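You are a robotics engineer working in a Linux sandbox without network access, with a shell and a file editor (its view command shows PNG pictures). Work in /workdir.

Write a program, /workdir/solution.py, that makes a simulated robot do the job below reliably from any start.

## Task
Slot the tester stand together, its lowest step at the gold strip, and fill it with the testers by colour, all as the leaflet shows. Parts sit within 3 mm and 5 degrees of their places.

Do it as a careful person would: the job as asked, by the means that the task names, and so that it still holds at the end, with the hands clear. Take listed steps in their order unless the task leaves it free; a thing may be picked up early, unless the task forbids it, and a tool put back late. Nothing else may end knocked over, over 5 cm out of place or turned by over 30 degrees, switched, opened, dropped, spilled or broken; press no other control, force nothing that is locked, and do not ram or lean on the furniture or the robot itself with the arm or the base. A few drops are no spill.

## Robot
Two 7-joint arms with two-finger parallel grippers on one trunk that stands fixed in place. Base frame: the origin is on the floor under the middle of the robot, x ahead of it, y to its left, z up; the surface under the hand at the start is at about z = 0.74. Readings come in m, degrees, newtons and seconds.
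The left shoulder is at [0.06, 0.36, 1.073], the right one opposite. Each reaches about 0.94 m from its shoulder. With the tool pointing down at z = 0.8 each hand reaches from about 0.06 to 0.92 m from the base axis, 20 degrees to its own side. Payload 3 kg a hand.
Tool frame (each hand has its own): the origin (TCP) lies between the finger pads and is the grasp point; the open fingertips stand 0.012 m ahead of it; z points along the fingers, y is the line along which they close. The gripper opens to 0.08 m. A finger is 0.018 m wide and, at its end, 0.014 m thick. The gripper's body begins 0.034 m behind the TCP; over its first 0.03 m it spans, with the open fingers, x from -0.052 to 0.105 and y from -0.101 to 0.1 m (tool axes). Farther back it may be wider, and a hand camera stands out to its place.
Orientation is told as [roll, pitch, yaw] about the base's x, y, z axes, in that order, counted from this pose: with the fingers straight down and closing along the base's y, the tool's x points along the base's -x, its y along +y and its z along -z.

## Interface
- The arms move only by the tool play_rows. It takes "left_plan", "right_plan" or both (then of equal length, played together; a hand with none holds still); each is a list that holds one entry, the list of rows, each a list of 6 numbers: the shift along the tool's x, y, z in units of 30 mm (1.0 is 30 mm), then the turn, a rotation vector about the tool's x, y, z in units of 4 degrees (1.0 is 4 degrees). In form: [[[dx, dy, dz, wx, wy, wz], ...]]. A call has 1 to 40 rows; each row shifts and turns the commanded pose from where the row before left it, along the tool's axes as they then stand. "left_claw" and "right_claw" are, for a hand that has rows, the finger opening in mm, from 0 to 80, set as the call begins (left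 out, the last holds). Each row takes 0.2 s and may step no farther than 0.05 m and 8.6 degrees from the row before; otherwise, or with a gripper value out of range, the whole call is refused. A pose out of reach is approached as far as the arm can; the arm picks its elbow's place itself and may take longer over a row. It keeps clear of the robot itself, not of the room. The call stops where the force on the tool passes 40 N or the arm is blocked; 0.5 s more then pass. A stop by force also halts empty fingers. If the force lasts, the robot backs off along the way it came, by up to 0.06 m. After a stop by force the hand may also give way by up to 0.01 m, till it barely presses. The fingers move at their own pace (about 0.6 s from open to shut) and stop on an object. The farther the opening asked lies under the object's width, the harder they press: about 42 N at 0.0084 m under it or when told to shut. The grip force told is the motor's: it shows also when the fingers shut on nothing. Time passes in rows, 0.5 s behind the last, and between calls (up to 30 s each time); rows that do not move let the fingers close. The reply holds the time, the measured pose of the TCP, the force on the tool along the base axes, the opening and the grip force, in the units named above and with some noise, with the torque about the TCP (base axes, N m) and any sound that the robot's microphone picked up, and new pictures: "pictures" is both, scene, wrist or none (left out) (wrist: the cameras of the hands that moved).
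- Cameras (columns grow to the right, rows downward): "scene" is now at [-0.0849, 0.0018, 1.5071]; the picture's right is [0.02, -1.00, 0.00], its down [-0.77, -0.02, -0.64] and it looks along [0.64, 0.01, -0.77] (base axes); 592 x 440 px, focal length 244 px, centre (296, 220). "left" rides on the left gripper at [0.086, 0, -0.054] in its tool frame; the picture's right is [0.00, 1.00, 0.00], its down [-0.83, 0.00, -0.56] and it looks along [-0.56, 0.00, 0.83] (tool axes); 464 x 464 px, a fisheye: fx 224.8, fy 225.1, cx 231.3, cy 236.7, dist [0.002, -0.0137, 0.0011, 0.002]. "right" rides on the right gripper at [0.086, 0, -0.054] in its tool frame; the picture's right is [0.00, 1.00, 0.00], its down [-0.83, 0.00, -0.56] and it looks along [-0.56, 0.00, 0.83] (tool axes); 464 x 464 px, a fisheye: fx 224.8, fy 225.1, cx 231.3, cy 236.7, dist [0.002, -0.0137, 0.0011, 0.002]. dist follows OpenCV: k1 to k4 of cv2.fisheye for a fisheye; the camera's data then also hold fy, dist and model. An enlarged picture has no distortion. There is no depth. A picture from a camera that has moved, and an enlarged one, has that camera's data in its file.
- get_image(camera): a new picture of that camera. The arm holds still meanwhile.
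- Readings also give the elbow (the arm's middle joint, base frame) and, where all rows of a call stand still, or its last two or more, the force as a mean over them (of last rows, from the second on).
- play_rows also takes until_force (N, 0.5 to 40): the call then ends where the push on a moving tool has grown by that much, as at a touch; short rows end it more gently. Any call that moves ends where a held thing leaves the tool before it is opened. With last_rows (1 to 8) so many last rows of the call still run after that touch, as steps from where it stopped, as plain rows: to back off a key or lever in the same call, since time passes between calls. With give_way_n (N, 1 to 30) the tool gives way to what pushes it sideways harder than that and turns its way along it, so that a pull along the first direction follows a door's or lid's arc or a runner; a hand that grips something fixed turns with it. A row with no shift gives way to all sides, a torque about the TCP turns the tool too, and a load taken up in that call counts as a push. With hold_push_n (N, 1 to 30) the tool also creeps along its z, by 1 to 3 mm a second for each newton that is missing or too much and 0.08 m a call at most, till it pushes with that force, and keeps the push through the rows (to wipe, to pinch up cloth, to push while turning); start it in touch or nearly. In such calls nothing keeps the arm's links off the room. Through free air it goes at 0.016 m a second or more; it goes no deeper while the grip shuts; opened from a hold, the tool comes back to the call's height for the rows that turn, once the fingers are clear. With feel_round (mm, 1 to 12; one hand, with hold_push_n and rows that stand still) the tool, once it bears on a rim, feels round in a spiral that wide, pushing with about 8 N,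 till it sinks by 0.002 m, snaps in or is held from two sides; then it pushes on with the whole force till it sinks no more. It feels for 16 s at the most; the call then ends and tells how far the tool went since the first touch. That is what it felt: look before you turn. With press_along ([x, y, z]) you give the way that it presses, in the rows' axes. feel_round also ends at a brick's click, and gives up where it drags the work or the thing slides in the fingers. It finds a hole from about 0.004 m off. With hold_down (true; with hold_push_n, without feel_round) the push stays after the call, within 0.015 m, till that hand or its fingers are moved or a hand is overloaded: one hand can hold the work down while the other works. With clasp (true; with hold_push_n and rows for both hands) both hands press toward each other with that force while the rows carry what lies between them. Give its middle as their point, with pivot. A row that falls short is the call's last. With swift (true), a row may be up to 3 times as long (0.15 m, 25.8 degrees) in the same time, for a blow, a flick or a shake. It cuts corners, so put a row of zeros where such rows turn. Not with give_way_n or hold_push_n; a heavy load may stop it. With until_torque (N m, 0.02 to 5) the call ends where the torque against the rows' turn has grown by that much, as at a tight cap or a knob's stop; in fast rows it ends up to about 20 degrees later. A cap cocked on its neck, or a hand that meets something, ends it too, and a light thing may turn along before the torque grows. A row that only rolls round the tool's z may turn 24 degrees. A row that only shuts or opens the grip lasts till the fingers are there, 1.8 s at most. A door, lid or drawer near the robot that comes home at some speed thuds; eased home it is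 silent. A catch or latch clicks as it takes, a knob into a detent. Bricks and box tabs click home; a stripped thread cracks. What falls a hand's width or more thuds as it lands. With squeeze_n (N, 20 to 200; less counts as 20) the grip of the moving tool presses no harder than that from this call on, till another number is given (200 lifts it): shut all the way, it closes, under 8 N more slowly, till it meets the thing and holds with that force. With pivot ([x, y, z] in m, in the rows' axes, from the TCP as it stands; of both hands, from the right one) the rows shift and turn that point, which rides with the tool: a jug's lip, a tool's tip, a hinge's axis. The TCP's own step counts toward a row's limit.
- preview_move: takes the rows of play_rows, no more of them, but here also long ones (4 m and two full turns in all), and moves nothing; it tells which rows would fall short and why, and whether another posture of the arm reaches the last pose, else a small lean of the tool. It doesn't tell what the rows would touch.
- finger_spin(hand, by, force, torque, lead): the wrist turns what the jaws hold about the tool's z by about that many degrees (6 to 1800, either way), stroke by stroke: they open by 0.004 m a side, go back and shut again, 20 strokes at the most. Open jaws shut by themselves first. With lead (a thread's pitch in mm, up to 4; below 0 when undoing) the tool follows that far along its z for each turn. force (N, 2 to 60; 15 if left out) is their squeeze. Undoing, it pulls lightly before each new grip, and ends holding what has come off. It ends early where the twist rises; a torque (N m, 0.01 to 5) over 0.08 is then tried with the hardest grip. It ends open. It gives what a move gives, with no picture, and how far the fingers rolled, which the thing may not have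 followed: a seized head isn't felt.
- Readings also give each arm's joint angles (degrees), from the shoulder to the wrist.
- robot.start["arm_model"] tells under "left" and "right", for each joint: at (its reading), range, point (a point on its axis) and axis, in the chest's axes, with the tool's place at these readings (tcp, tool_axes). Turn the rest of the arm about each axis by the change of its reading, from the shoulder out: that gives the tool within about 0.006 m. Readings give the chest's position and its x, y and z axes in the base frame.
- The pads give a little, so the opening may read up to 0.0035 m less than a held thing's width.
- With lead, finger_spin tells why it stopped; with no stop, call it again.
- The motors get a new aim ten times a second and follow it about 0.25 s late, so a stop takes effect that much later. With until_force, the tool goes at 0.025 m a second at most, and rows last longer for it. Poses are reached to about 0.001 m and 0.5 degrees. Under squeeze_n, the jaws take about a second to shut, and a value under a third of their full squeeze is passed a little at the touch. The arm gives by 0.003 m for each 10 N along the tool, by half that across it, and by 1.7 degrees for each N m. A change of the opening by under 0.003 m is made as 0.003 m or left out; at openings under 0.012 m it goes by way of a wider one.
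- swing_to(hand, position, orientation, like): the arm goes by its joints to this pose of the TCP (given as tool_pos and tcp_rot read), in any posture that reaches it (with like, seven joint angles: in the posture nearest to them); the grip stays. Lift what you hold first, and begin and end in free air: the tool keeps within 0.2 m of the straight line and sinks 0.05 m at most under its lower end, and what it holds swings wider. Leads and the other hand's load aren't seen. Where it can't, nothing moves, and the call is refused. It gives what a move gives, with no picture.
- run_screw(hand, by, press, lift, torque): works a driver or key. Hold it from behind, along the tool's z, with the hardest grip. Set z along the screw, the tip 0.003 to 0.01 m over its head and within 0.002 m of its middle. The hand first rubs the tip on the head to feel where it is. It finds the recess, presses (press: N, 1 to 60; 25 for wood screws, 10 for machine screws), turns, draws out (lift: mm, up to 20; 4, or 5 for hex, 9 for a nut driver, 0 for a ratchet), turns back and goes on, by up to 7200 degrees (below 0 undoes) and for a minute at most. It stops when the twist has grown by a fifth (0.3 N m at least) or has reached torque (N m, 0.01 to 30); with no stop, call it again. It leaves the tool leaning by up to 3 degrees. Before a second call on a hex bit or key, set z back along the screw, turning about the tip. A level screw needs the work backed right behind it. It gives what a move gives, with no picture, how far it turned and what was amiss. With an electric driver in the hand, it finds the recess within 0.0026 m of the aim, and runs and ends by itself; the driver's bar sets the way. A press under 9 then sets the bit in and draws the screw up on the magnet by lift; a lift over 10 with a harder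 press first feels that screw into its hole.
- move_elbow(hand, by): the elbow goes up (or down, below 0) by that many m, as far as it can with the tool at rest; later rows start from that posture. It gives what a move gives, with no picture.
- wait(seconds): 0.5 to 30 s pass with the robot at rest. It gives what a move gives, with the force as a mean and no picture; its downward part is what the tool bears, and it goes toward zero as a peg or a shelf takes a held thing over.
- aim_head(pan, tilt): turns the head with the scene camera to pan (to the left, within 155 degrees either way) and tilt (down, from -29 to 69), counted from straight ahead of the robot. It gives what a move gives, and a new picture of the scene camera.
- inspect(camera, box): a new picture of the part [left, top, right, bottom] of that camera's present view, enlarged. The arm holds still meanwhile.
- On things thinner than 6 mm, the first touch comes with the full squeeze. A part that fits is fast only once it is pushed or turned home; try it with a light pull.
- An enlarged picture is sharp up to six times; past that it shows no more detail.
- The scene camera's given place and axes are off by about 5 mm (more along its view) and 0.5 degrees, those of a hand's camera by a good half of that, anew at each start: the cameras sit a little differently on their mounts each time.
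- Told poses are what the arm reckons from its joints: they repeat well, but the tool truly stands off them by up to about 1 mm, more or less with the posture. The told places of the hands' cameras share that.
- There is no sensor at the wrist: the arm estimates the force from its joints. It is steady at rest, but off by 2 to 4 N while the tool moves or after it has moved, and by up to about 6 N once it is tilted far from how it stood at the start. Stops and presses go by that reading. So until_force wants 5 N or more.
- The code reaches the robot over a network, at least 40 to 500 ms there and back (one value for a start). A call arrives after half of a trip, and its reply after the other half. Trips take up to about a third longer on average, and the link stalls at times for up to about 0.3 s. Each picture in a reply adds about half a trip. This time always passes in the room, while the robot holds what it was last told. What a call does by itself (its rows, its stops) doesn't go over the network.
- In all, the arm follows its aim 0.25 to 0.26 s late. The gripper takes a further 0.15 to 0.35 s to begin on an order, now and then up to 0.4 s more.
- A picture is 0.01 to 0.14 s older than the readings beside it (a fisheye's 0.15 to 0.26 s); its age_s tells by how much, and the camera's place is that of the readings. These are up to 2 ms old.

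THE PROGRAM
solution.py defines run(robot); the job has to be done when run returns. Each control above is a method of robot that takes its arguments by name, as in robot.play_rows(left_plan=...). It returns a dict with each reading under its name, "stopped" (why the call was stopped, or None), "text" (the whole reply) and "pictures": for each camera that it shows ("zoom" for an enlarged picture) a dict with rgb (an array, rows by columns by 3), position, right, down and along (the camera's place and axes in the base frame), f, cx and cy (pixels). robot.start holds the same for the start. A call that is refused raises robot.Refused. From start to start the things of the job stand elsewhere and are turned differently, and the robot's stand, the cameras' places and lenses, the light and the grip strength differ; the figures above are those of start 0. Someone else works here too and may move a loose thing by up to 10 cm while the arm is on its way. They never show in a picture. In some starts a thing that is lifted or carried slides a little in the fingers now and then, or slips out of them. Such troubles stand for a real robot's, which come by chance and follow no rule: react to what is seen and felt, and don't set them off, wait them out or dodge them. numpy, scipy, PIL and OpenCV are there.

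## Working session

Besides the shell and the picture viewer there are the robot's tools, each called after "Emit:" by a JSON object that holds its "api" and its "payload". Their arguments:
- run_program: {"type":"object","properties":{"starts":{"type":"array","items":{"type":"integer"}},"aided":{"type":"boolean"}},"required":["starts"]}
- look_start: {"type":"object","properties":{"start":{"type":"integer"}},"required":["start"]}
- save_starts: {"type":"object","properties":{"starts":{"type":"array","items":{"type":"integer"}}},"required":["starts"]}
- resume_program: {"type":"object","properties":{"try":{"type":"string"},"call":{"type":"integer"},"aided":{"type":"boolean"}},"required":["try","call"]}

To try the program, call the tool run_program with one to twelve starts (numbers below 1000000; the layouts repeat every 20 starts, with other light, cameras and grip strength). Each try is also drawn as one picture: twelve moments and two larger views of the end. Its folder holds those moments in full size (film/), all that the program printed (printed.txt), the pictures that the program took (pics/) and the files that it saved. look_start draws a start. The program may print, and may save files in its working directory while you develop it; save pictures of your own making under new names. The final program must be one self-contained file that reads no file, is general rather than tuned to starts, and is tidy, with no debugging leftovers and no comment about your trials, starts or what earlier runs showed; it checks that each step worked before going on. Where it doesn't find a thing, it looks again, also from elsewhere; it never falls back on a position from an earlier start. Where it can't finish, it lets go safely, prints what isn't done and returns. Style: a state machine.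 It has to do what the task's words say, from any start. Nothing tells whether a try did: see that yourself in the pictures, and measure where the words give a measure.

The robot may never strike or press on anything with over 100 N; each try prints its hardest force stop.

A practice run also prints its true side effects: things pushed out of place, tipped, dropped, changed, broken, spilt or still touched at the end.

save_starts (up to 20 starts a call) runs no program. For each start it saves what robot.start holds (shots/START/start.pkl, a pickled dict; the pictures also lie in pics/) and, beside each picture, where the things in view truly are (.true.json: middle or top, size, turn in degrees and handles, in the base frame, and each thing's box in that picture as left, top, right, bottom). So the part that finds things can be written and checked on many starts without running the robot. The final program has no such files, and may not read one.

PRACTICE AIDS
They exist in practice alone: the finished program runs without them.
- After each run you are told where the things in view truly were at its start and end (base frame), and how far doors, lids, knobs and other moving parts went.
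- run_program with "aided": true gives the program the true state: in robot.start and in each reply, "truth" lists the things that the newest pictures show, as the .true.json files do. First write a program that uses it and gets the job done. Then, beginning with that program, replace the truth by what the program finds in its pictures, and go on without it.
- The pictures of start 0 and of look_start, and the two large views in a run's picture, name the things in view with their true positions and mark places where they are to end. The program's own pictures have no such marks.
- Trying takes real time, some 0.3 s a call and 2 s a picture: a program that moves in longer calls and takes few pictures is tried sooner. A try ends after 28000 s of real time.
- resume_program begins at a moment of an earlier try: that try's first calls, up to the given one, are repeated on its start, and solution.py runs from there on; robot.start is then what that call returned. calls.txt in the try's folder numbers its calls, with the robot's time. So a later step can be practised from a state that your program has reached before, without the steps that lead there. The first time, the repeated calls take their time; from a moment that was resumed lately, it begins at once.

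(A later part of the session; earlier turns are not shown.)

```bash
cd /workdir && cat src/60_planning.py
```

```text
# ---------------------------------------------------------------------------------------------------
# Planning: which arm, which grip, which way
# ---------------------------------------------------------------------------------------------------

LEAST_ROOM = 5.0    # degrees to a joint's end
LEAST_GAP = 3.0     # between the hand and what it must not touch; less for a thing that is hard to get at
RULED_OUT = -99.0
HOOK_LEANS = (35, 24, 15)  # of the hand that draws the plinth; the more it leans, the deeper it hooks into the slot
SEAT_TURNS = {0: 0.0, 12: 0.15, -12: 0.15, 24: 0.4, -24: 0.4}  # a tester goes in with the camera toward the gold strip


def spread(points, poses):
    return points @ poses[:, :3, :3].transpose(0, 2, 1) + poses[:, None, :3, 3]


def hook_pose(lean):
    """The leaning tool with its fingertips' edges sunk into a slot that is 10 wide and runs along y."""
    angle = np.radians(2 * lean)
    return tool_pose((5 * np.cos(angle), 0, -5 * np.sin(angle)), 0, -lean) @ shift(9, 0, -12)


@dataclass
class Plan:
    """One thing's way: the arm takes it, turned by turn, with the grip, and sets it at the goal."""
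    thing: Thing
    arm: Arm
    grip: Grip
    turn: float
    goal: np.ndarray = None  # on the plinth if seating, else in the base frame
    seating: bool = False

    @property
    def pick(self):
        return self.thing.pose @ turn(z=self.turn) @ self.grip.tool

    def likeness(self, arm, grip, yaw):
        """0 for another arm, 1 for the same arm, 2 if it also takes the thing in the same way."""
        return (arm is self.arm) * (1 + (grip is self.grip and abs(yaw - self.turn) < 40))


class Planner:
    def __init__(self, world, arms):
        self.world, self.arms = world, arms

    def room(self, arm, poses):
        """The joints' room at each pose and on the way down to it, and the postures there."""
        poses = np.array(poses)
        joints, room = arm.chain.solve(np.concatenate([poses, raised(poses, 120)]))
        return room.reshape(2, -1).min(0), joints[:len(poses)]

    def rate(self, arm, poses, opening, solids, failures=0):
        """How well the arm can work at each pose, from 0 to 2; far below 0 where it can't."""
        room, joints = self.room(arm, poses)
        merits, reached = np.full(len(room), RULED_OUT), room > LEAST_ROOM
        if reached.any():
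            solids = solids + [other.chain.upper_arm for other in self.arms if other is not arm]
            skins = spread(hand_skin(opening), np.array(poses)[reached])
            gaps = np.minimum(clearance(skins, solids), arm.chain.limb_gaps(joints[reached], solids))
            across = np.maximum(-np.array(poses)[reached, 1, 3] * np.sign(arm.chain.shoulder[1]) - 80, 0)
            merit = np.minimum(room[reached], 30) / 30 + np.minimum(gaps, 15) / 15 - across / 250
            clear = (gaps > max(0, LEAST_GAP - failures / 2)) & (skins[..., 2].min(1) > TABLE_Z)
            merits[reached] = np.where(clear, merit, RULED_OUT)
        return merits

    def seat_goals(self, thing):
        """The poses on the plinth in which a thing may be seated, with their costs."""
        if thing.is_round:
            return [(thing.seat @ turn(z=90 + yaw), cost) for yaw, cost in SEAT_TURNS.items()]
        return [(thing.seat @ turn(z=yaw), yaw / 600) for yaw in thing.turns]

    def plan(self, thing, arms, goals, seating=False, ignoring=()):
        """The best plan that brings a thing to one of the goals, or None."""
        solids = self.world.solids([thing, thing.parent, *ignoring, *self.world.held()])
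        base = self.world.plinth.pose if seating else np.eye(4)
        best, best_merit = None, RULED_OUT / 2
        for arm in arms:
            for grip in [grip for grip in thing.grips if grip.lying == thing.is_lying]:
                picks = thing.picks(grip)
                takes = self.rate(arm, picks, grip.opening, solids, thing.failures)
                takes -= [angle_between(arm.aim, pick) / 500 for pick in picks]
                takes -= [sum(bad.likeness(arm, grip, yaw) for bad in thing.bad_plans) * 0.3 for yaw in thing.turns]
                puts = np.zeros(1)
                if goals and takes.max() > RULED_OUT / 2:
                    puts = self.rate(arm, [base @ goal @ grip.tool for goal, _ in goals], grip.release, solids)
                    puts -= [cost for _, cost in goals]
                merit = takes.max() + puts.max() - grip.cost - distance(arm.aim, picks[0]) / 3000
                if merit > best_merit:
                    goal = goals[puts.argmax()][0] if goals else None
                    best, best_merit = Plan(thing, arm, grip, thing.turns[takes.argmax()], goal, seating), merit
        return best

    def plan_seating(self, thing, arms, ignoring=()):
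        if thing.is_lying and not thing.is_round:  # first a cheek is stood on the table, and a brace changes hands
            return self.plan(thing, arms, self.spare_goals(thing) if thing.shape is CHEEK else [], ignoring=ignoring)
        return self.plan(thing, arms, self.seat_goals(thing), True, ignoring)

    def plan_held(self, thing, goals, seating):
        """The best way to set a thing at one of the goals as it sits in the fingers, or None."""
        arm, grip = thing.parent, thing.grip
        base = self.world.plinth.pose if seating else np.eye(4)
        poses = [base @ goal @ inverse(thing.local) for goal, _ in goals]
        merits = self.rate(arm, poses, grip.release, self.world.solids(self.world.held())) - [cost for _, cost in goals]
        return Plan(thing, arm, grip, 0, goals[merits.argmax()][0], seating) if merits.max() > RULED_OUT / 2 else None

    def is_clear(self, plan):
        solids = self.world.solids([plan.thing, plan.thing.parent])
        return self.rate(plan.arm, [plan.pick], plan.grip.opening, solids, plan.thing.failures)[0] > RULED_OUT

    def hand_space(self, plan):
        """Points on the hand where the plan takes its thing, and where it seats it."""
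        poses = [plan.pick] + ([self.world.plinth.pose @ plan.goal @ plan.grip.tool] if plan.seating else [])
        return spread(hand_skin(plan.grip.opening), np.array(poses)).reshape(-1, 3)

    def seating_room(self, thing, arm, bases):
        """The joints' room for seating a thing with the arm, at each pose of the plinth."""
        goals, grips = [goal for goal, _ in self.seat_goals(thing)], thing.upright_grips
        if thing.is_round:
            goals, grips = goals[:1], grips[:1]
        elif thing.local is not None and thing.parent not in self.arms and not thing.is_lying:
            grips = [grip for grip in grips if self.room(arm, thing.picks(grip))[0].max() > LEAST_ROOM]
        if not grips:
            return np.full(len(bases), RULED_OUT)
        poses = [base @ goal @ grip.tool for base in bases for goal in goals for grip in grips]
        return self.room(arm, poses)[0].reshape(len(bases), -1).max(1)

    def can_seat(self, thing, arm):
        """Whether the arm can work at the thing's seat, once no loose tester is in the way."""
        world, grips = self.world, thing.upright_grips
        poses = [world.plinth.pose @ goal @ grip.tool for goal, _ in self.seat_goals(thing) for grip in grips]
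        solids = world.solids([thing, *world.loose_testers(), *world.held()])
        return self.rate(arm, poses, grips[0].release, solids).max() > RULED_OUT

    def spare_spots(self, thing, keep_clear):
        """Free places on the table from where the thing can be taken again later, with their costs."""
        world = self.world
        spots = grid(np.arange(320, 720, 25), np.arange(-600, 601, 25), (0,) if thing.is_round else (0, 90))
        spots = [shift(x, y, TABLE_Z) @ turn(z=yaw) for x, y, yaw in spots]
        width = 2 if thing.is_round and thing.is_lying else 1
        skins = spread(thing.shape.skin[::6] * (width, width, 0) + (0, 0, 15), np.array(spots))
        gaps = clearance(skins, world.solids([thing]))
        if len(keep_clear):
            gaps = np.minimum(gaps, cKDTree(keep_clear[:, :2]).query(skins[..., :2])[0].min(1))
        takers = [thing.parent] if thing is world.sign else [arm for arm in self.arms if self.can_seat(thing, arm)]
        reach = [min(distance(spot, frame(arm.chain.shoulder)) for arm in takers or self.arms) for spot in spots]
        tried = [bad.goal for bad in thing.bad_plans if bad.goal is not None and not bad.seating]
        costs = np.maximum(np.array(reach) - 700, 0) / 50 - np.minimum(gaps, 70) / 40
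        costs += [np.interp(distance(spot, thing.pose), (0, 60, 800), (2, 0, 1)) for spot in spots]
        costs += [sum(2 * (distance(spot, goal) < 100) for goal in tried) for spot in spots]
        margin = 20 if thing.is_round else 70
        free = [i for i in np.argsort(costs) if gaps[i] > 22 and world.on_table(skins[i, ::4], margin)]
        return [(spots[i], costs[i]) for i in free[:40]]

    def rests(self, thing):
        """The ways in which a thing can rest on the table, with their costs."""
        yaws = (0, 90, 180, 270) if thing.is_round else (0, 180)
        rests = [(shift(z=-thing.shape.skin[:, 2].min()) @ turn(z=yaw), 0) for yaw in yaws]
        if thing is self.world.brace:  # held by its edges, it can only be laid flat
            rests += [(shift(z=3) @ turn(z=yaw) @ turn(x=roll) @ shift(z=-20), 3) for yaw in yaws for roll in (90, -90)]
        if thing.fallen:  # one that can't be stood up yet is laid with its top toward the robot
            rests += [(turn(z=yaw) @ thing.fallen.rest, 3) for yaw in (150, 180, 210)]
        if thing.parent in self.arms:  # as a last resort, it is set down as it hangs in the fingers
            hang = frame(axes=thing.pose[:3, :3])
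            rests += [(raised(hang, -apply(hang, thing.shape.skin)[:, 2].min()), 12)]
        return rests

    def spare_goals(self, thing, keep_clear=()):
        """The poses in which a thing may be set down on the table, with their costs."""
        spots, rests = self.spare_spots(thing, keep_clear), self.rests(thing)
        goals = [(spot @ rest, spot_cost + rest_cost) for spot, spot_cost in spots for rest, rest_cost in rests]
        if thing.shape is CHEEK and goals:
            eases = self.retaking(thing, [goal for goal, _ in goals])
            goals = [(goal, cost - ease) for (goal, cost), ease in zip(goals, eases)]
        return goals

    def retaking(self, cheek, poses):
        """How well a cheek can be taken at each pose with a grip that serves for its seat."""
        solids, merits = self.world.solids([cheek, *self.world.held()]), [np.full(len(poses), -10.0)]
        for arm in self.arms:
            for grip in cheek.upright_grips:
                if self.room(arm, [self.world.plinth.pose @ cheek.seat @ grip.tool])[0] > LEAST_ROOM:
                    merits.append(self.rate(arm, np.array(poses) @ grip.tool, grip.opening, solids) - grip.cost)
        return np.max(merits, 0)

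    def plinth_way(self, goal, hook=None):
        """Points that the plinth covers on its way to a pose, with the hand that draws it by the hook."""
        start, points = self.world.plinth.pose, slab(-135, 135, -112, 112, -14, 15)
        poses = [shift(*(share * (goal - start)[:3, 3])) @ start for share in np.linspace(0, 1, 8)]
        if hook is not None:
            points = np.r_[points, apply(hook, hand_skin(80))]
        return spread(points, np.array(poses)).reshape(-1, 3)

    def workplace(self):
        """The nearest pose to which the plinth can be drawn so that all the seats are in reach; None if it is there."""
        world = self.world
        fixed = world.solids([world.plinth, *world.children(world.plinth), *world.testers])
        offsets = sorted(grid(np.arange(-300, 101, 20), np.arange(-160, 161, 20)), key=np.linalg.norm)
        bases = [shift(*offset) @ world.plinth.pose for offset in offsets]
        least = min(12.0, clearance(self.plinth_way(bases[0]), fixed) - 2)
        bases = bases[:1] + [base for base in bases[1:] if world.on_table(apply(base, border(135, 112, 0)[::5]), 5)
                             and clearance(self.plinth_way(base), fixed) > least]
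        best, best_room = None, RULED_OUT
        for batch in [bases[:1]] + [bases[k:k + 25] for k in range(1, len(bases), 25)]:
            rooms = np.min([np.max([self.seating_room(thing, arm, batch) for arm in self.arms], 0)
                            for thing in world.waiting()], 0)
            for base, room in zip(batch, rooms):
                if room > best_room + 1:
                    best, best_room = base, room
                if room > (LEAST_ROOM + 4 if base is bases[0] else LEAST_ROOM + 12):
                    return None if base is bases[0] else base
        return None if best is bases[0] else best

    def plan_drag(self, goal, arms):
        """The arm and the tool's pose on the plinth for drawing it to a pose by one of its slots, or two Nones."""
        plinth = self.world.plinth
        y = 5 + np.copysign(23, (inverse(plinth.pose) @ goal)[1, 3])  # a finger lies against the slot's leading end
        for lean, ignoring in product(HOOK_LEANS, ((), self.world.loose_testers())):
            hooks = np.array([shift(x, y) @ turn(z=yaw) @ hook_pose(lean)
                              for x in (-CHEEK_X, CHEEK_X) for yaw in (0, 180)])
            solids = self.world.solids([plinth, *ignoring])
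            merits = np.array([sum(self.rate(arm, base @ hooks, 80, solids) for base in (plinth.pose, goal))
                               for arm in arms])
            arm, hook = np.unravel_index(merits.argmax(), merits.shape)
            if merits.max() > RULED_OUT / 2:
                return arms[arm], hooks[hook]
        return None, None

    def viewpoint(self, arm, point, yaw, height):
        """A pose within reach from which the hand's camera, turned by yaw from the arm's bearing, sees the point."""
        way = np.array(point[:2]) - arm.chain.shoulder[:2]
        yaw = np.degrees(np.arctan2(way[1], way[0])) + yaw * (1 if arm.side == "right" else -1)
        spots = [point[:2] - unit(way) * back for back in range(0, 400, 20)]
        poses = [tool_pose((*spot, TABLE_Z + height), yaw, -10) @ shift(x=-25) for spot in spots]
        return poses[int(np.argmax(np.minimum(self.rate(arm, poses, 80, self.world.solids()), 1.4)))]

    def route(self, arm, goal):
        """The lowest clear way over to the goal: the pose to rise to, and for each swing its poses and last posture."""
        held = self.world.children(arm)
        loads = [apply(thing.local, thing.shape.skin) for thing in held]
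        skin = np.concatenate([hand_skin(round(arm.gap))[::3], *loads])
        solids = self.world.solids(held)
        for other in self.arms:
            if other is not arm:
                solids += other.solids
        shares = np.linspace(0, 1, 25)
        best, best_gap = None, -np.inf
        for stations in self.ways(arm, goal):
            joints = np.concatenate([a + shares[:, None] * (b - a) for (_, a), (_, b) in zip(stations, stations[1:])])
            tools = arm.chain.forward(joints)[0]
            skins = spread(skin, tools)
            gaps = np.minimum(clearance(skins, solids), skins[..., 2].min(1) - TABLE_Z)
            gaps = np.minimum(gaps, arm.chain.limb_gaps(joints, solids))
            gap = (gaps - np.interp(np.linspace(0, 1, len(gaps)), (0, 0.2, 0.8, 1), (18, 35, 35, 18))).min()
            if gap > best_gap:
                best, best_gap = (stations, joints, tools), gap
            if gap > 0:
                break
        stations, joints, tools = best
        swings = []
        for first, (end, last) in zip(range(0, len(tools), 25), stations[1:]):
            leg = tools[first:first + 25, :3, 3]
            strays = np.linalg.norm(leg - leg[0] - shares[:, None] * (leg[-1] - leg[0]), axis=1).max() > 150
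            if strays or leg[:, 2].min() < min(leg[0, 2], leg[-1, 2]) - 35:
                swings.append((tools[first + 3:first + 13:3], joints[first + 12]))
                first += 12
            swings.append(([*tools[first + 3:first - first % 25 + 24:3], end], last))
        return stations[0][0], swings

    def ways(self, arm, goal):
        """Ever higher ways to the goal, straight or by way of the arm's own side, as lists of (pose, posture)."""
        heights = np.arange(min(arm.aim[2, 3], goal[2, 3]) // 25 * 25, 1250, 25)
        columns = []
        for pose, guess in ((arm.aim, arm.joints), (goal, None)):
            poses = [raised(pose, max(0, height - pose[2, 3])) for height in heights]
            joints, room = arm.chain.solve(poses, guess)
            highest = np.maximum.accumulate(np.where(room > 2, np.arange(len(poses)), 0))
            columns.append([(poses[k], joints[k]) for k in highest])
        for height, start, end in zip(heights, *columns):
            yield [start, end]
            if height > 1050:
                hub = frame((420, 0.5 * arm.chain.shoulder[1], height), end[0][:3, :3])
                joints, room = arm.chain.solve([hub], end[1])
                if room[0] > 2:
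                    yield [start, (hub, joints[0]), end]
```

```bash
cd /workdir && cat src/00_head.py src/10_shapes.py
```

```text
"""Slot the tester stand together and fill it with the testers, as its leaflet shows.

The job runs as a state machine (class Job). Things are found by their colours and then measured by
fitting their edges in the pictures; each one is measured again in the fingers and in its seat.
Lengths are in millimetres and angles in degrees; a pose is a 4 x 4 matrix in the base frame.
"""
from dataclasses import dataclass
from functools import cache, cached_property
from itertools import product

import cv2
import numpy as np
from scipy.optimize import least_squares
from scipy.spatial import cKDTree
from scipy.spatial.transform import Rotation

TABLE_Z = 740.0


# ---------------------------------------------------------------------------------------------------
# Poses
# ---------------------------------------------------------------------------------------------------

def frame(position=(0, 0, 0), axes=None):
    pose = np.eye(4)
    pose[:3, 3] = position
    if axes is not None:
        pose[:3, :3] = axes
    return pose


def shift(x=0.0, y=0.0, z=0.0):
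    return frame((x, y, z))


def turn(x=0.0, y=0.0, z=0.0):
    """A turn by a rotation vector."""
    return frame(axes=Rotation.from_rotvec([x, y, z], degrees=True).as_matrix())


def nudge(change):
    """The pose for six numbers: a shift and a rotation vector."""
    return shift(*change[:3]) @ turn(*change[3:6])


def change_of(pose):
    """The six numbers of a pose; the reverse of nudge."""
    return np.r_[pose[:3, 3], Rotation.from_matrix(pose[:3, :3]).as_rotvec(degrees=True)]


def inverse(pose):
    return np.linalg.inv(pose)


def apply(pose, points):
    return np.asarray(points, float) @ pose[:3, :3].T + pose[:3, 3]


def yaw_of(pose):
    """How far a pose is turned about the vertical, judged by its y axis."""
    return np.degrees(np.arctan2(-pose[0, 1], pose[1, 1]))


def tilt_of(pose):
    return np.degrees(np.arccos(np.clip(pose[2, 2], -1, 1)))


def raised(pose, height):
    return shift(z=height) @ pose


def distance(a, b):
    return float(np.linalg.norm(a[:3, 3] - b[:3, 3]))


def angle_between(a, b):
    return float(np.linalg.norm(change_of(inverse(a) @ b)[3:]))


def unit(vectors):
    vectors = np.asarray(vectors, float)
    return vectors / np.maximum(np.linalg.norm(vectors, axis=-1, keepdims=True), 1e-9)


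def grid(*axes):
    return np.stack(np.meshgrid(*axes, indexing="ij"), -1).reshape(-1, len(axes))


def slab(x0, x1, y0, y1, z, step=22):
    return grid(*[np.linspace(a, b, int((b - a) / step) + 1) for a, b in ((x0, x1), (y0, y1))], [z])


def circle(radius, count=24, centre=(0, 0)):
    angles = np.arange(count) * 2 * np.pi / count
    return np.c_[np.cos(angles), np.sin(angles)] * radius + centre


def rectangle(x0, x1, y0, y1):
    return np.array([(x0, y0), (x1, y0), (x1, y1), (x0, y1)], float)


# ---------------------------------------------------------------------------------------------------
# Shapes: edges for the cameras, solids for hiding and for keeping clear
# ---------------------------------------------------------------------------------------------------

@dataclass
class Solid:
    """A box, its upright edges rounded by radius (a cylinder where it has no width of its own)."""
    pose: np.ndarray
    half: np.ndarray
    radius: float = 0.0

    def moved(self, pose):
        return Solid(pose @ self.pose, self.half, self.radius)

    @property
    def extent(self):
        return self.half + (self.radius, self.radius, 0)

    def distance(self, points):
        excess = np.abs((points - self.pose[:3, 3]) @ self.pose[:3, :3]) - self.half
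        x, y, z = excess[..., 0], excess[..., 1], excess[..., 2]
        side = np.hypot(np.maximum(x, 0), np.maximum(y, 0)) + np.minimum(np.maximum(x, y), 0) - self.radius
        return np.hypot(np.maximum(side, 0), np.maximum(z, 0)) + np.minimum(np.maximum(side, z), 0)

    def hides(self, eye, points, grow=0.0):
        """Which of the points lie behind this solid as seen from eye."""
        start = (eye - self.pose[:3, 3]) @ self.pose[:3, :3]
        ray = (points - eye) @ self.pose[:3, :3]
        ray = np.where(np.abs(ray) < 1e-9, 1e-9, ray)
        near, far = (-self.extent - grow - start) / ray, (self.extent + grow - start) / ray
        enter, leave = np.minimum(near, far).max(-1), np.maximum(near, far).min(-1)
        return (enter < leave) & (enter < 1) & (leave > 0)

    def skin(self, step):
        """Points all over the surface."""
        points = grid(*[np.linspace(-e, e, int(np.ceil(2 * e / step)) + 1) for e in self.extent])
        points = points[(np.abs(points) > self.extent - 1e-6).any(1)]
        if self.radius:
            points[:, :2] *= np.minimum(1, self.radius / np.maximum(np.hypot(*points[:, :2].T), 1e-6))[:, None]
        return apply(self.pose, points)


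def box(x0, x1, y0, y1, z0, z1):
    low, high = np.array([x0, y0, z0], float), np.array([x1, y1, z1], float)
    return Solid(frame((low + high) / 2), np.abs(high - low) / 2)


def cylinder(radius, z0, z1):
    return Solid(shift(z=(z0 + z1) / 2), np.array([0, 0, abs(z1 - z0) / 2]), radius)


def moved(solids, pose):
    return [solid.moved(pose) for solid in solids]


def clearance(points, solids):
    """The least distance from each set of points (last axis but one) to the solids."""
    least = np.full(points.shape[:-2], 200.0)
    low, high = points.reshape(-1, 3).min(0), points.reshape(-1, 3).max(0)
    for solid in solids:
        reach = np.abs(solid.pose[:3, :3]) @ solid.extent + 100
        if (solid.pose[:3, 3] > low - reach).all() and (solid.pose[:3, 3] < high + reach).all():
            least = np.minimum(least, solid.distance(points).min(-1))
    return least


class Shape:
    """A flat-faced part. Each edge sample is a point, a tangent and the normals of its two faces."""

    def __init__(self, solids=()):
        self.solids = list(solids)
        self.samples = np.zeros((0, 4, 3))

    def line(self, a, b, face, other_face, step=4.0, least=1):
        a, b = np.array(a, float), np.array(b, float)
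        count = max(least, int(np.linalg.norm(b - a) / step))
        shares = (np.arange(count) + 1) / (count + 1) if least > 1 else (np.arange(count) + 0.5) / count
        rows = [(a + share * (b - a), unit(b - a), face, other_face) for share in shares]
        self.samples = np.concatenate([self.samples, np.array(rows, float)])

    def prism(self, outline, low, high, upright=False):
        """An anticlockwise outline in x, y drawn out along z, or (upright) one in x, z drawn out along y."""
        order = [0, 2, 1] if upright else [0, 1, 2]
        outline = np.array(outline, float)
        sides = np.roll(outline, -1, 0) - outline
        normals = np.c_[unit(sides[:, ::-1] * (1, -1)), np.zeros(len(sides))][:, order]
        axis = np.eye(3)[2][order]
        for i, (corner, side) in enumerate(zip(outline, sides)):
            ends = [np.r_[corner, level][order] for level in (low, high)]
            self.line(*ends, normals[i - 1], normals[i], step=3.0, least=4)
            if np.hypot(*side) > 4:
                for end, face in zip(ends, (-axis, axis)):
                    self.line(end, end + np.r_[side, 0][order], normals[i], face)
        return self

    def rim(self, outline, z, up=1):
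        """The outline of an opening or an inlay in a level face."""
        for a, b in zip(outline, np.roll(outline, -1, 0)):
            self.line((*a, z), (*b, z), (0, 0, up), (0, 0, up), step=3.0)
        return self

    def add(self, other, pose):
        samples = other.samples @ pose[:3, :3].T
        samples[:, 0] += pose[:3, 3]
        self.samples = np.concatenate([self.samples, samples])
        self.solids += moved(other.solids, pose)
        return self

    def edges(self, eye):
        """Points and tangents of the edges that show from eye."""
        points, tangents = self.samples[:, 0], self.samples[:, 1]
        facing = np.einsum("nk,nfk->nf", unit(eye - points), self.samples[:, 2:])
        grazing = (facing.min(1) > 0) & (facing.min(1) < 0.06)
        seen = (facing.max(1) > 0.01) & ~grazing
        for solid in self.solids:
            seen &= ~solid.hides(eye, points + 0.3 * self.samples[:, 2:].sum(1), grow=-0.1)
        return points[seen], tangents[seen]

    @cached_property
    def skin(self):
        return np.concatenate([solid.skin(10) for solid in self.solids])

    def overlaps(self, pose, solids):
        """Whether a good share of the part, at that pose, would lie inside the solids."""
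        core = 0.9 * self.skin + 0.1 * self.skin.mean(0)
        return np.mean(clearance(apply(pose, core)[:, None], solids) < 0) > 0.15


class Turned(Shape):
    """A round part, by its outline of (radius, z) from the foot up; its colour changes at the heights in bands."""

    def __init__(self, outline, bands, solids):
        super().__init__(solids)
        self.outline, self.bands = np.array(outline, float), bands
        self.radius, self.height = self.outline.max(0)

    def edges(self, eye):
        corners, sides = self.outline[:-1], np.diff(self.outline, axis=0)
        bearing, span = np.arctan2(eye[1], eye[0]), np.hypot(*eye[:2])
        slant = sides[:, 1] * corners[:, 0] + sides[:, 0] * (eye[2] - corners[:, 1])
        limbs = np.arccos(np.clip(slant / np.maximum(sides[:, 1] * span, 1e-6), -1, 1))  # how far round each side shows
        samples = [(0, 0, 0, 0, 0, 0)]  # radius, z and angle, and the tangent outward, upward and round
        for index, (corner, side, limb) in enumerate(zip(corners, sides, limbs)):
            count = int(np.hypot(*side) / 2.5 + 0.3) * (0.2 < limb < np.pi - 0.2)
            samples += [(*(corner + side * (k + 0.5) / count), way * limb, *unit(side), 0)
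                        for k in range(count) for way in (-1, 1)]
            first, last = sorted((limbs[index - 1], limb))
            first = 0.0 if corner[1] in self.bands else first
            count = int((last - first) * corner[0] / 1.5 + 0.5)
            samples += [(*corner, way * (first + (last - first) * (k + 0.5) / count), 0, 0, 1)
                        for k in range(count) for way in (-1, 1)]
        radius, z, angle, outward, upward, around = np.array(samples[1:]).T
        cos, sin = np.cos(bearing + angle), np.sin(bearing + angle)
        points = np.c_[radius * cos, radius * sin, z]
        tangents = np.c_[outward * cos - around * sin, outward * sin + around * cos, upward]
        rays = points[:, None] + unit(eye - points)[:, None] * np.arange(1, 90, 1.5)[:, None]
        inside = np.interp(rays[..., 2], self.outline[:, 1], self.outline[:, 0]) - np.hypot(rays[..., 0], rays[..., 1])
        seen = inside.max(1) < 0.2
        return points[seen], tangents[seen]


CHAMFER = 1.5
CHEEK_X = 108.3  # how far each cheek stands from the stand's middle
STEPS = ((-73, 20), (-15, 52), (43, 84))  # middle and height of the cheek's steps


def tab(middle, width, foot, height):
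    """The outline of a chamfered tab, from right to left."""
    right, left, top, ease = middle + width / 2, middle - width / 2, foot + height, CHAMFER
    return [(right, foot), (right, top - ease), (right - ease, top),
            (left + ease, top), (left, top - ease), (left, foot)]


def notch(middle, width, mouth, depth):
    """The outline of a notch with a chamfered mouth, from right to left; it opens upward if depth > 0."""
    right, left, ease = middle + width / 2, middle - width / 2, np.sign(depth) * CHAMFER
    return [(right + CHAMFER, mouth), (right, mouth - ease), (right, mouth - depth),
            (left, mouth - depth), (left, mouth - ease), (left - CHAMFER, mouth)]


def make_cheek():
    """x runs from the low front to the post at the back; z = 0 is the shoulder above the tenon."""
    outline = [(-102, 0), (-80, 0), (-80, -12.5), (-78.5, -14), (78.5, -14), (80, -12.5), (80, 0), (102, 0), (102, 135)]
    outline += notch(87, 7, 135, 22) + [(72, 135)]
    solids = [box(-80, 80, -4.5, 4.5, -14, 0), box(72, 102, -4.5, 4.5, 0, 135)]
    for middle, height in STEPS[::-1]:
        outline += [(middle + 29, height)] + (notch(5, 7, height, 20) if height == 52 else [])
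        outline += tab(middle, 20, height, 12) + [(middle - 29, height)]
        solids += [box(middle - 29, middle + 29, -4.5, 4.5, 0, height),
                   box(middle - 10, middle + 10, -4.5, 4.5, height, height + 11)]
    return Shape(solids).prism(outline, -4.5, 4.5, upright=True)


def make_board(height, notch_depth):
    """The brace or the sign, standing on its notched edge."""
    outline = [(-125, 0)] + notch(-CHEEK_X, 10, 0, -notch_depth)[::-1] + notch(CHEEK_X, 10, 0, -notch_depth)[::-1]
    outline += [(125, 0), (125, height), (-125, height)]
    return Shape([box(-125, 125, -3, 3, 0, height)]).prism(outline, -3, 3, upright=True)


def make_shelf(pockets, radius):
    shape = Shape([box(-125, 125, -27, 27, 0, 12)]).prism(rectangle(-125, 125, -27, 27), 0, 12)
    for x in (-CHEEK_X, CHEEK_X):
        hole = rectangle(x - 5, x + 5, -10.5, 10.5)
        shape.rim(hole, 12).rim(hole, 0, up=-1)
    for x in pockets:
        shape.rim(circle(radius, 32, (x, 0)), 12)
    return shape


def make_plinth():
    """z = 0 is the top; the gold strip runs along the front, at -y."""
    shape = Shape([box(-135, 135, -112, 112, -26, 0)]).prism(rectangle(-135, 135, -112, 112), -26, 0)
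    for x in (-CHEEK_X, CHEEK_X):
        shape.rim(rectangle(x - 5, x + 5, -75.5, 85.5), 0)
    shape.rim(rectangle(-90, 90, -110, -100), 0)
    x, y, z = shape.samples[:, 0].T
    shape.samples = shape.samples[(y > -111) | (abs(x) > 94) | (z < -1)]  # the strip outshines the edge beside it
    return shape


BOTTLE_POCKETS, POT_POCKETS = (-75, -25, 25, 75), (-64.1, 0, 64.1)
PLINTH, CHEEK, BRACE, SIGN = make_plinth(), make_cheek(), make_board(40, 20), make_board(110, 14)
BOTTLE_SHELF, POT_SHELF = make_shelf(BOTTLE_POCKETS, 14.85), make_shelf(POT_POCKETS, 21)
BOTTLE = [(0, 0), (13.1, 0), (13.8, 0.7), (13.8, 51.5), (9.5, 57), (9.5, 58)]
SPRAY = Turned(BOTTLE + [(9.5, 69.2), (9.6, 87), (8.6, 88), (0, 88)], (58, 69.2),
               [cylinder(14, 0, 55), cylinder(9.5, 55, 88)])
DROPPER = Turned(BOTTLE + [(9.5, 70), (5.1, 70), (5.1, 77), (5.8, 84), (5.2, 88.3), (2.5, 89.2), (0, 89.2)], (58, 70),
                 [cylinder(14, 0, 55), cylinder(9.5, 55, 70), cylinder(6, 70, 89)])
POT = Turned([(0, 0), (18.7, 0), (20.2, 1.5), (20.2, 40), (19.2, 41), (0, 41)], (), [cylinder(20, 0, 41)])
RACK = Shape([box(-135, 135, -95, 95, -20, 0)]).prism(rectangle(-135, 135, -95, 95), -20, 0)
RACK_SLOTS = ((CHEEK, shift(y=75)), (CHEEK, shift(y=25)), (BRACE, shift(0, -25, -14)), (SIGN, shift(0, -75, -14)))

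LEAFLET_FACE = turn(y=30)
LEAFLET = Shape([box(0, 195, -212, 212, 0, 4), box(35, 195, -212, 212, 0, 45)])
LEAFLET.add(Shape([box(0, 4, -212, 212, 0, 304)]).prism(rectangle(0, 4, -212, 212), 0, 304), LEAFLET_FACE)
```

```bash
cd /workdir && cat src/30_kinematics.py src/40_arms.py
```

```text
# ---------------------------------------------------------------------------------------------------
# The hand and the arm as geometry
# ---------------------------------------------------------------------------------------------------

DOWN = turn(y=180)  # the tool with its fingers straight down, closing along y, its camera toward -x
PALM = [box(-18, 18, -101, 101, -105, -34), box(-52, -18, -17, 17, -81, -45)]
CAMERA_AND_WRIST = [box(75, 110, -13, 13, -81, -47), box(18, 85, -13, 13, -102, -72), cylinder(90, -150, -108),
                    cylinder(50, -260, -150)]


def fingers(opening):
    return [box(-9, 9, side * opening / 2, side * (opening / 2 + thickness), *span)
            for side in (-1, 1) for thickness, span in ((14.5, (-12, 12)), (21, (-22, -12)), (26, (-34, -22)))]


@cache
def hand_skin(opening):
    return np.concatenate([solid.skin(7) for solid in fingers(opening)]
                          + [solid.skin(12) for solid in PALM + CAMERA_AND_WRIST])


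def tool_pose(position, yaw=0.0, lean=0.0):
    """The tool pointing down, turned by yaw, with the hand leaning toward its camera's side."""
    return shift(*position) @ turn(z=yaw) @ turn(y=-lean) @ DOWN


class Chain:
    """An arm's joints; works on many postures at once."""
    LIMB_RADIUS = 58

    def __init__(self, model, chest):
        self.rest = np.array(model["at"], float)
        self.axes = unit(model["axis"]) @ chest[:3, :3].T
        self.points = apply(chest, np.array(model["point"]) * 1000)
        self.low, self.high = np.array(model["range"], float).T
        axes = Rotation.from_matrix(np.array(model["tool_axes"]).T).as_matrix()
        self.tool = chest @ frame(np.array(model["tcp"]) * 1000, axes)
        self.shoulder = self.points[0]
        self.upper_arm = cylinder(165, -90, 340).moved(frame(self.shoulder))  # with the room kept free round it

    def forward(self, joints):
        """The tool's poses, and each joint's axis and point."""
        pose = np.tile(np.eye(4), (len(joints), 1, 1))
        axes, points = [], []
        for axis, point, angle in zip(self.axes, self.points, np.radians(joints - self.rest).T):
            axes.append(pose[:, :3, :3] @ axis)
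            points.append(pose[:, :3, :3] @ point + pose[:, :3, 3])
            step = np.tile(np.eye(4), (len(joints), 1, 1))
            step[:, :3, :3] = Rotation.from_rotvec(angle[:, None] * axis).as_matrix()
            step[:, :3, 3] = point - step[:, :3, :3] @ point
            pose = pose @ step
        return pose @ self.tool, np.stack(axes, 1), np.stack(points, 1)

    def limbs(self, joints):
        """The middles of balls that fill the forearm, with its bulge at one side of the wrist."""
        _, axes, points = self.forward(joints)
        line = points[:, 3, None] + (points[:, 4] - points[:, 3])[:, None] * np.linspace(0, 1, 7)[:, None]
        return np.concatenate([line, line[:, -2:] + 72 * np.sign(self.axes[0, 2]) * axes[:, 5, None]], 1)

    def limb_gaps(self, joints, solids):
        return clearance(self.limbs(joints), solids) - self.LIMB_RADIUS

    def first_guess(self, poses):
        """Elbow-up postures that face the poses, with the last joint turned to suit them."""
        offset = poses[:, :3, 3] - 200 * poses[:, :3, 2] - self.shoulder
        joints = np.tile([0.0, 25, 0, 95, 0, 60, 0], (len(poses), 1))
        joints[:, 0] = np.degrees(np.arctan2(offset[:, 1], offset[:, 0])) * np.sign(self.axes[0, 2])
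        tools, axes, _ = self.forward(joints)
        across = np.cross(tools[:, :3, 1], poses[:, :3, 1])
        roll = np.degrees(np.arctan2((across * axes[:, 6]).sum(1), (tools[:, :3, 1] * poses[:, :3, 1]).sum(1)))
        middle = (self.low[6] + self.high[6]) / 2
        joints[:, 6] = (roll - middle + 180) % 360 - 180 + middle
        return joints

    def solve(self, poses, guess=None):
        """Postures for the poses, upright or near the guess, and the room to the joints' ends; < 0 if out of reach."""
        poses = np.asarray(poses)
        joints = self.first_guess(poses) if guess is None else np.array(np.broadcast_to(guess, (len(poses), 7)))
        low = np.maximum(self.low, [-180, -180, -180, 30, -180, -180, -360])
        upright = np.array([0, 0, 0.25, 0, 0.05, 0, 0]) * (guess is None)
        for step in range(30):
            tools, axes, points = self.forward(joints)
            twist = Rotation.from_matrix(poses[:, :3, :3] @ tools[:, :3, :3].transpose(0, 2, 1)).as_rotvec()
            error = np.c_[(poses[:, :3, 3] - tools[:, :3, 3]) / 300, twist]
            jacobian = np.concatenate([np.cross(axes, tools[:, None, :3, 3] - points) / 300, axes], 2)
            solver = jacobian @ np.linalg.inv(jacobian.transpose(0, 2, 1) @ jacobian + 0.002 * np.eye(6))
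            crowding = np.maximum(low + 25 - joints, 0) - np.maximum(joints + 25 - self.high, 0)
            wish = np.radians(0.8 * crowding - upright * joints)[..., None] * (step < 24)
            change = wish + solver @ (error[..., None] - jacobian.transpose(0, 2, 1) @ wish)
            joints += np.clip(np.degrees(change[..., 0]), -20, 20)
        room = np.minimum(joints - low, self.high - joints).min(1)
        return joints, np.where(np.abs(error).max(1) < 0.003, room, -99.0)

# ---------------------------------------------------------------------------------------------------
# Driving the robot
# ---------------------------------------------------------------------------------------------------

class Stopped(Exception):
    """A move that should have been free met something, or lost what it carried."""


class Link:
    """The robot's controls, and its latest readings."""

    def __init__(self, robot):
        self.robot, self.reply = robot, robot.start

    def call(self, control, **arguments):
        self.reply = getattr(self.robot, control)(**arguments)
        return self.reply

    def close_up(self, camera, whole, points, hand=()):
        """The part of a camera's whole view that shows the points, enlarged."""
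        pixels = np.clip(whole.pixels(points), 0, whole.size)
        reply = self.robot.inspect(camera=camera, box=[int(value) for value in (*pixels.min(0), *pixels.max(0))])
        return View(reply["pictures"]["zoom"], inverse(whole.told) @ whole.pose, hand)


class Arm:
    """One arm: its readings, its moves, its camera and what it holds."""

    def __init__(self, link, side):
        start = link.robot.start
        chest = frame(np.array(start["chest position"]) * 1000, np.array(start["chest axes"]).T)
        self.link, self.side = link, side
        self.chain = Chain(start["arm_model"][side], chest)
        self.aim = self.pose
        self.camera_correction = np.eye(4)

    def reading(self, name):
        return np.array(self.link.reply[f"{self.side}_{name}"], float)

    @property
    def pose(self):
        axes = Rotation.from_euler("xyz", self.reading("tcp_rot"), degrees=True).as_matrix()
        return frame(self.reading("tool_pos") * 1000, axes) @ DOWN

    @property
    def joints(self):
        return self.reading("joint angles")

    @property
    def gap(self):
        return float(self.reading("finger_gap")) * 1000

    @property
    def is_empty(self):
        """Whether the fingers have shut on nothing."""
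        return self.gap < 2

    @property
    def solids(self):
        """The hand and the forearm."""
        limbs = [Solid(frame(middle), np.full(3, 50.0)) for middle in self.chain.limbs(self.joints[None])[0]]
        return moved(fingers(self.gap) + PALM + CAMERA_AND_WRIST, self.pose) + limbs

    def play(self, rows, opening=None, **options):
        """Play rows of changes in mm and degrees; tells whether they ran to their end."""
        if opening is not None:
            options[f"{self.side}_claw"] = float(opening)
        rows = (np.array(rows) / (30, 30, 30, 4, 4, 4)).tolist()
        return not self.link.call("play_rows", **{f"{self.side}_plan": [rows]}, **options)["stopped"]

    def glide(self, *poses, step=45, rest=0, **options):
        """Go through the poses in straight lines; with until_force, tells whether the tool met nothing."""
        rows, here = [], self.aim
        for pose in poses:
            change = change_of(inverse(here) @ pose)
            count = int(max(np.linalg.norm(change[:3]) / step, np.linalg.norm(change[3:]) / 8)) + 1
            stations = [nudge(change * k / count) for k in range(count + 1)]
            rows += [change_of(inverse(a) @ b) for a, b in zip(stations, stations[1:])]
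            here = pose
        rows += [np.zeros(6)] * rest
        through = all(self.play(rows[k:k + 40], **options) for k in range(0, len(rows), 40))
        self.note_arrival(here)
        if not through and "until_force" not in options:
            raise Stopped(self.link.reply["stopped"])
        return through

    def set_fingers(self, opening):
        """Open or shut the fingers; tells whether they got there without a stop."""
        through = self.play([np.zeros(6)], opening)
        self.aim = self.aim if through else self.pose
        return through

    def feel_for_pocket(self):
        """Push down lightly and feel round till the held thing sinks in."""
        self.play([np.zeros(6)] * 3, hold_push_n=10, feel_round=3, press_along=(-self.aim[2, :3]).tolist())
        self.aim = self.pose

    def drag(self, way, push):
        """Press the fingertips on what they touch, and draw it along the way (x, y) in short steps."""
        goal = self.pose[:2, 3] + way
        for _ in range(int(np.linalg.norm(way) / 8) + 12):
            force, left = self.reading("contact_force")[2], goal - self.pose[:2, 3]
            if np.linalg.norm(left) < 3:
                break
            along = unit(left) * min(np.linalg.norm(left), 8) * (force > 0.7 * push)
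            step = np.r_[along, np.clip((force - push) / 3.5, -5, 2)]
            self.aim = shift(*step) @ self.aim
            if not self.play([np.r_[step @ self.aim[:3, :3] / 3, 0, 0, 0]] * 3):
                raise Stopped(self.link.reply["stopped"])
        self.glide(raised(self.pose, 3), raised(self.pose, 20), step=6)

    def swing(self, poses, joints):
        """Go by the joints to the last of the poses, in free air; through them in rows if the robot finds no way."""
        end = poses[-1]
        angles = Rotation.from_matrix((end @ inverse(DOWN))[:3, :3]).as_euler("xyz", degrees=True)
        try:
            self.link.call("swing_to", hand=self.side, position=(end[:3, 3] / 1000).tolist(),
                           orientation=angles.tolist(), like=np.array(joints).tolist())
            self.note_arrival(end)
        except self.link.robot.Refused:
            self.glide(*poses)
        if self.link.reply["stopped"] or distance(self.pose, end) > 10:
            raise Stopped(self.link.reply["stopped"])

    def note_arrival(self, pose):
        """Rows go on from the pose last commanded, unless the tool was kept from it."""
        miss = change_of(inverse(pose) @ self.pose)
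        self.aim = pose if np.linalg.norm(miss[:3]) < 1.5 and np.linalg.norm(miss[3:]) < 0.8 else self.pose

    def look(self, *poses, **options):
        """Go through the poses, come to rest and take a picture."""
        self.glide(*poses, rest=2, pictures="wrist", **options)
        return View(self.link.reply["pictures"][self.side], self.camera_correction,
                    moved(fingers(self.gap) + PALM, self.pose))
```

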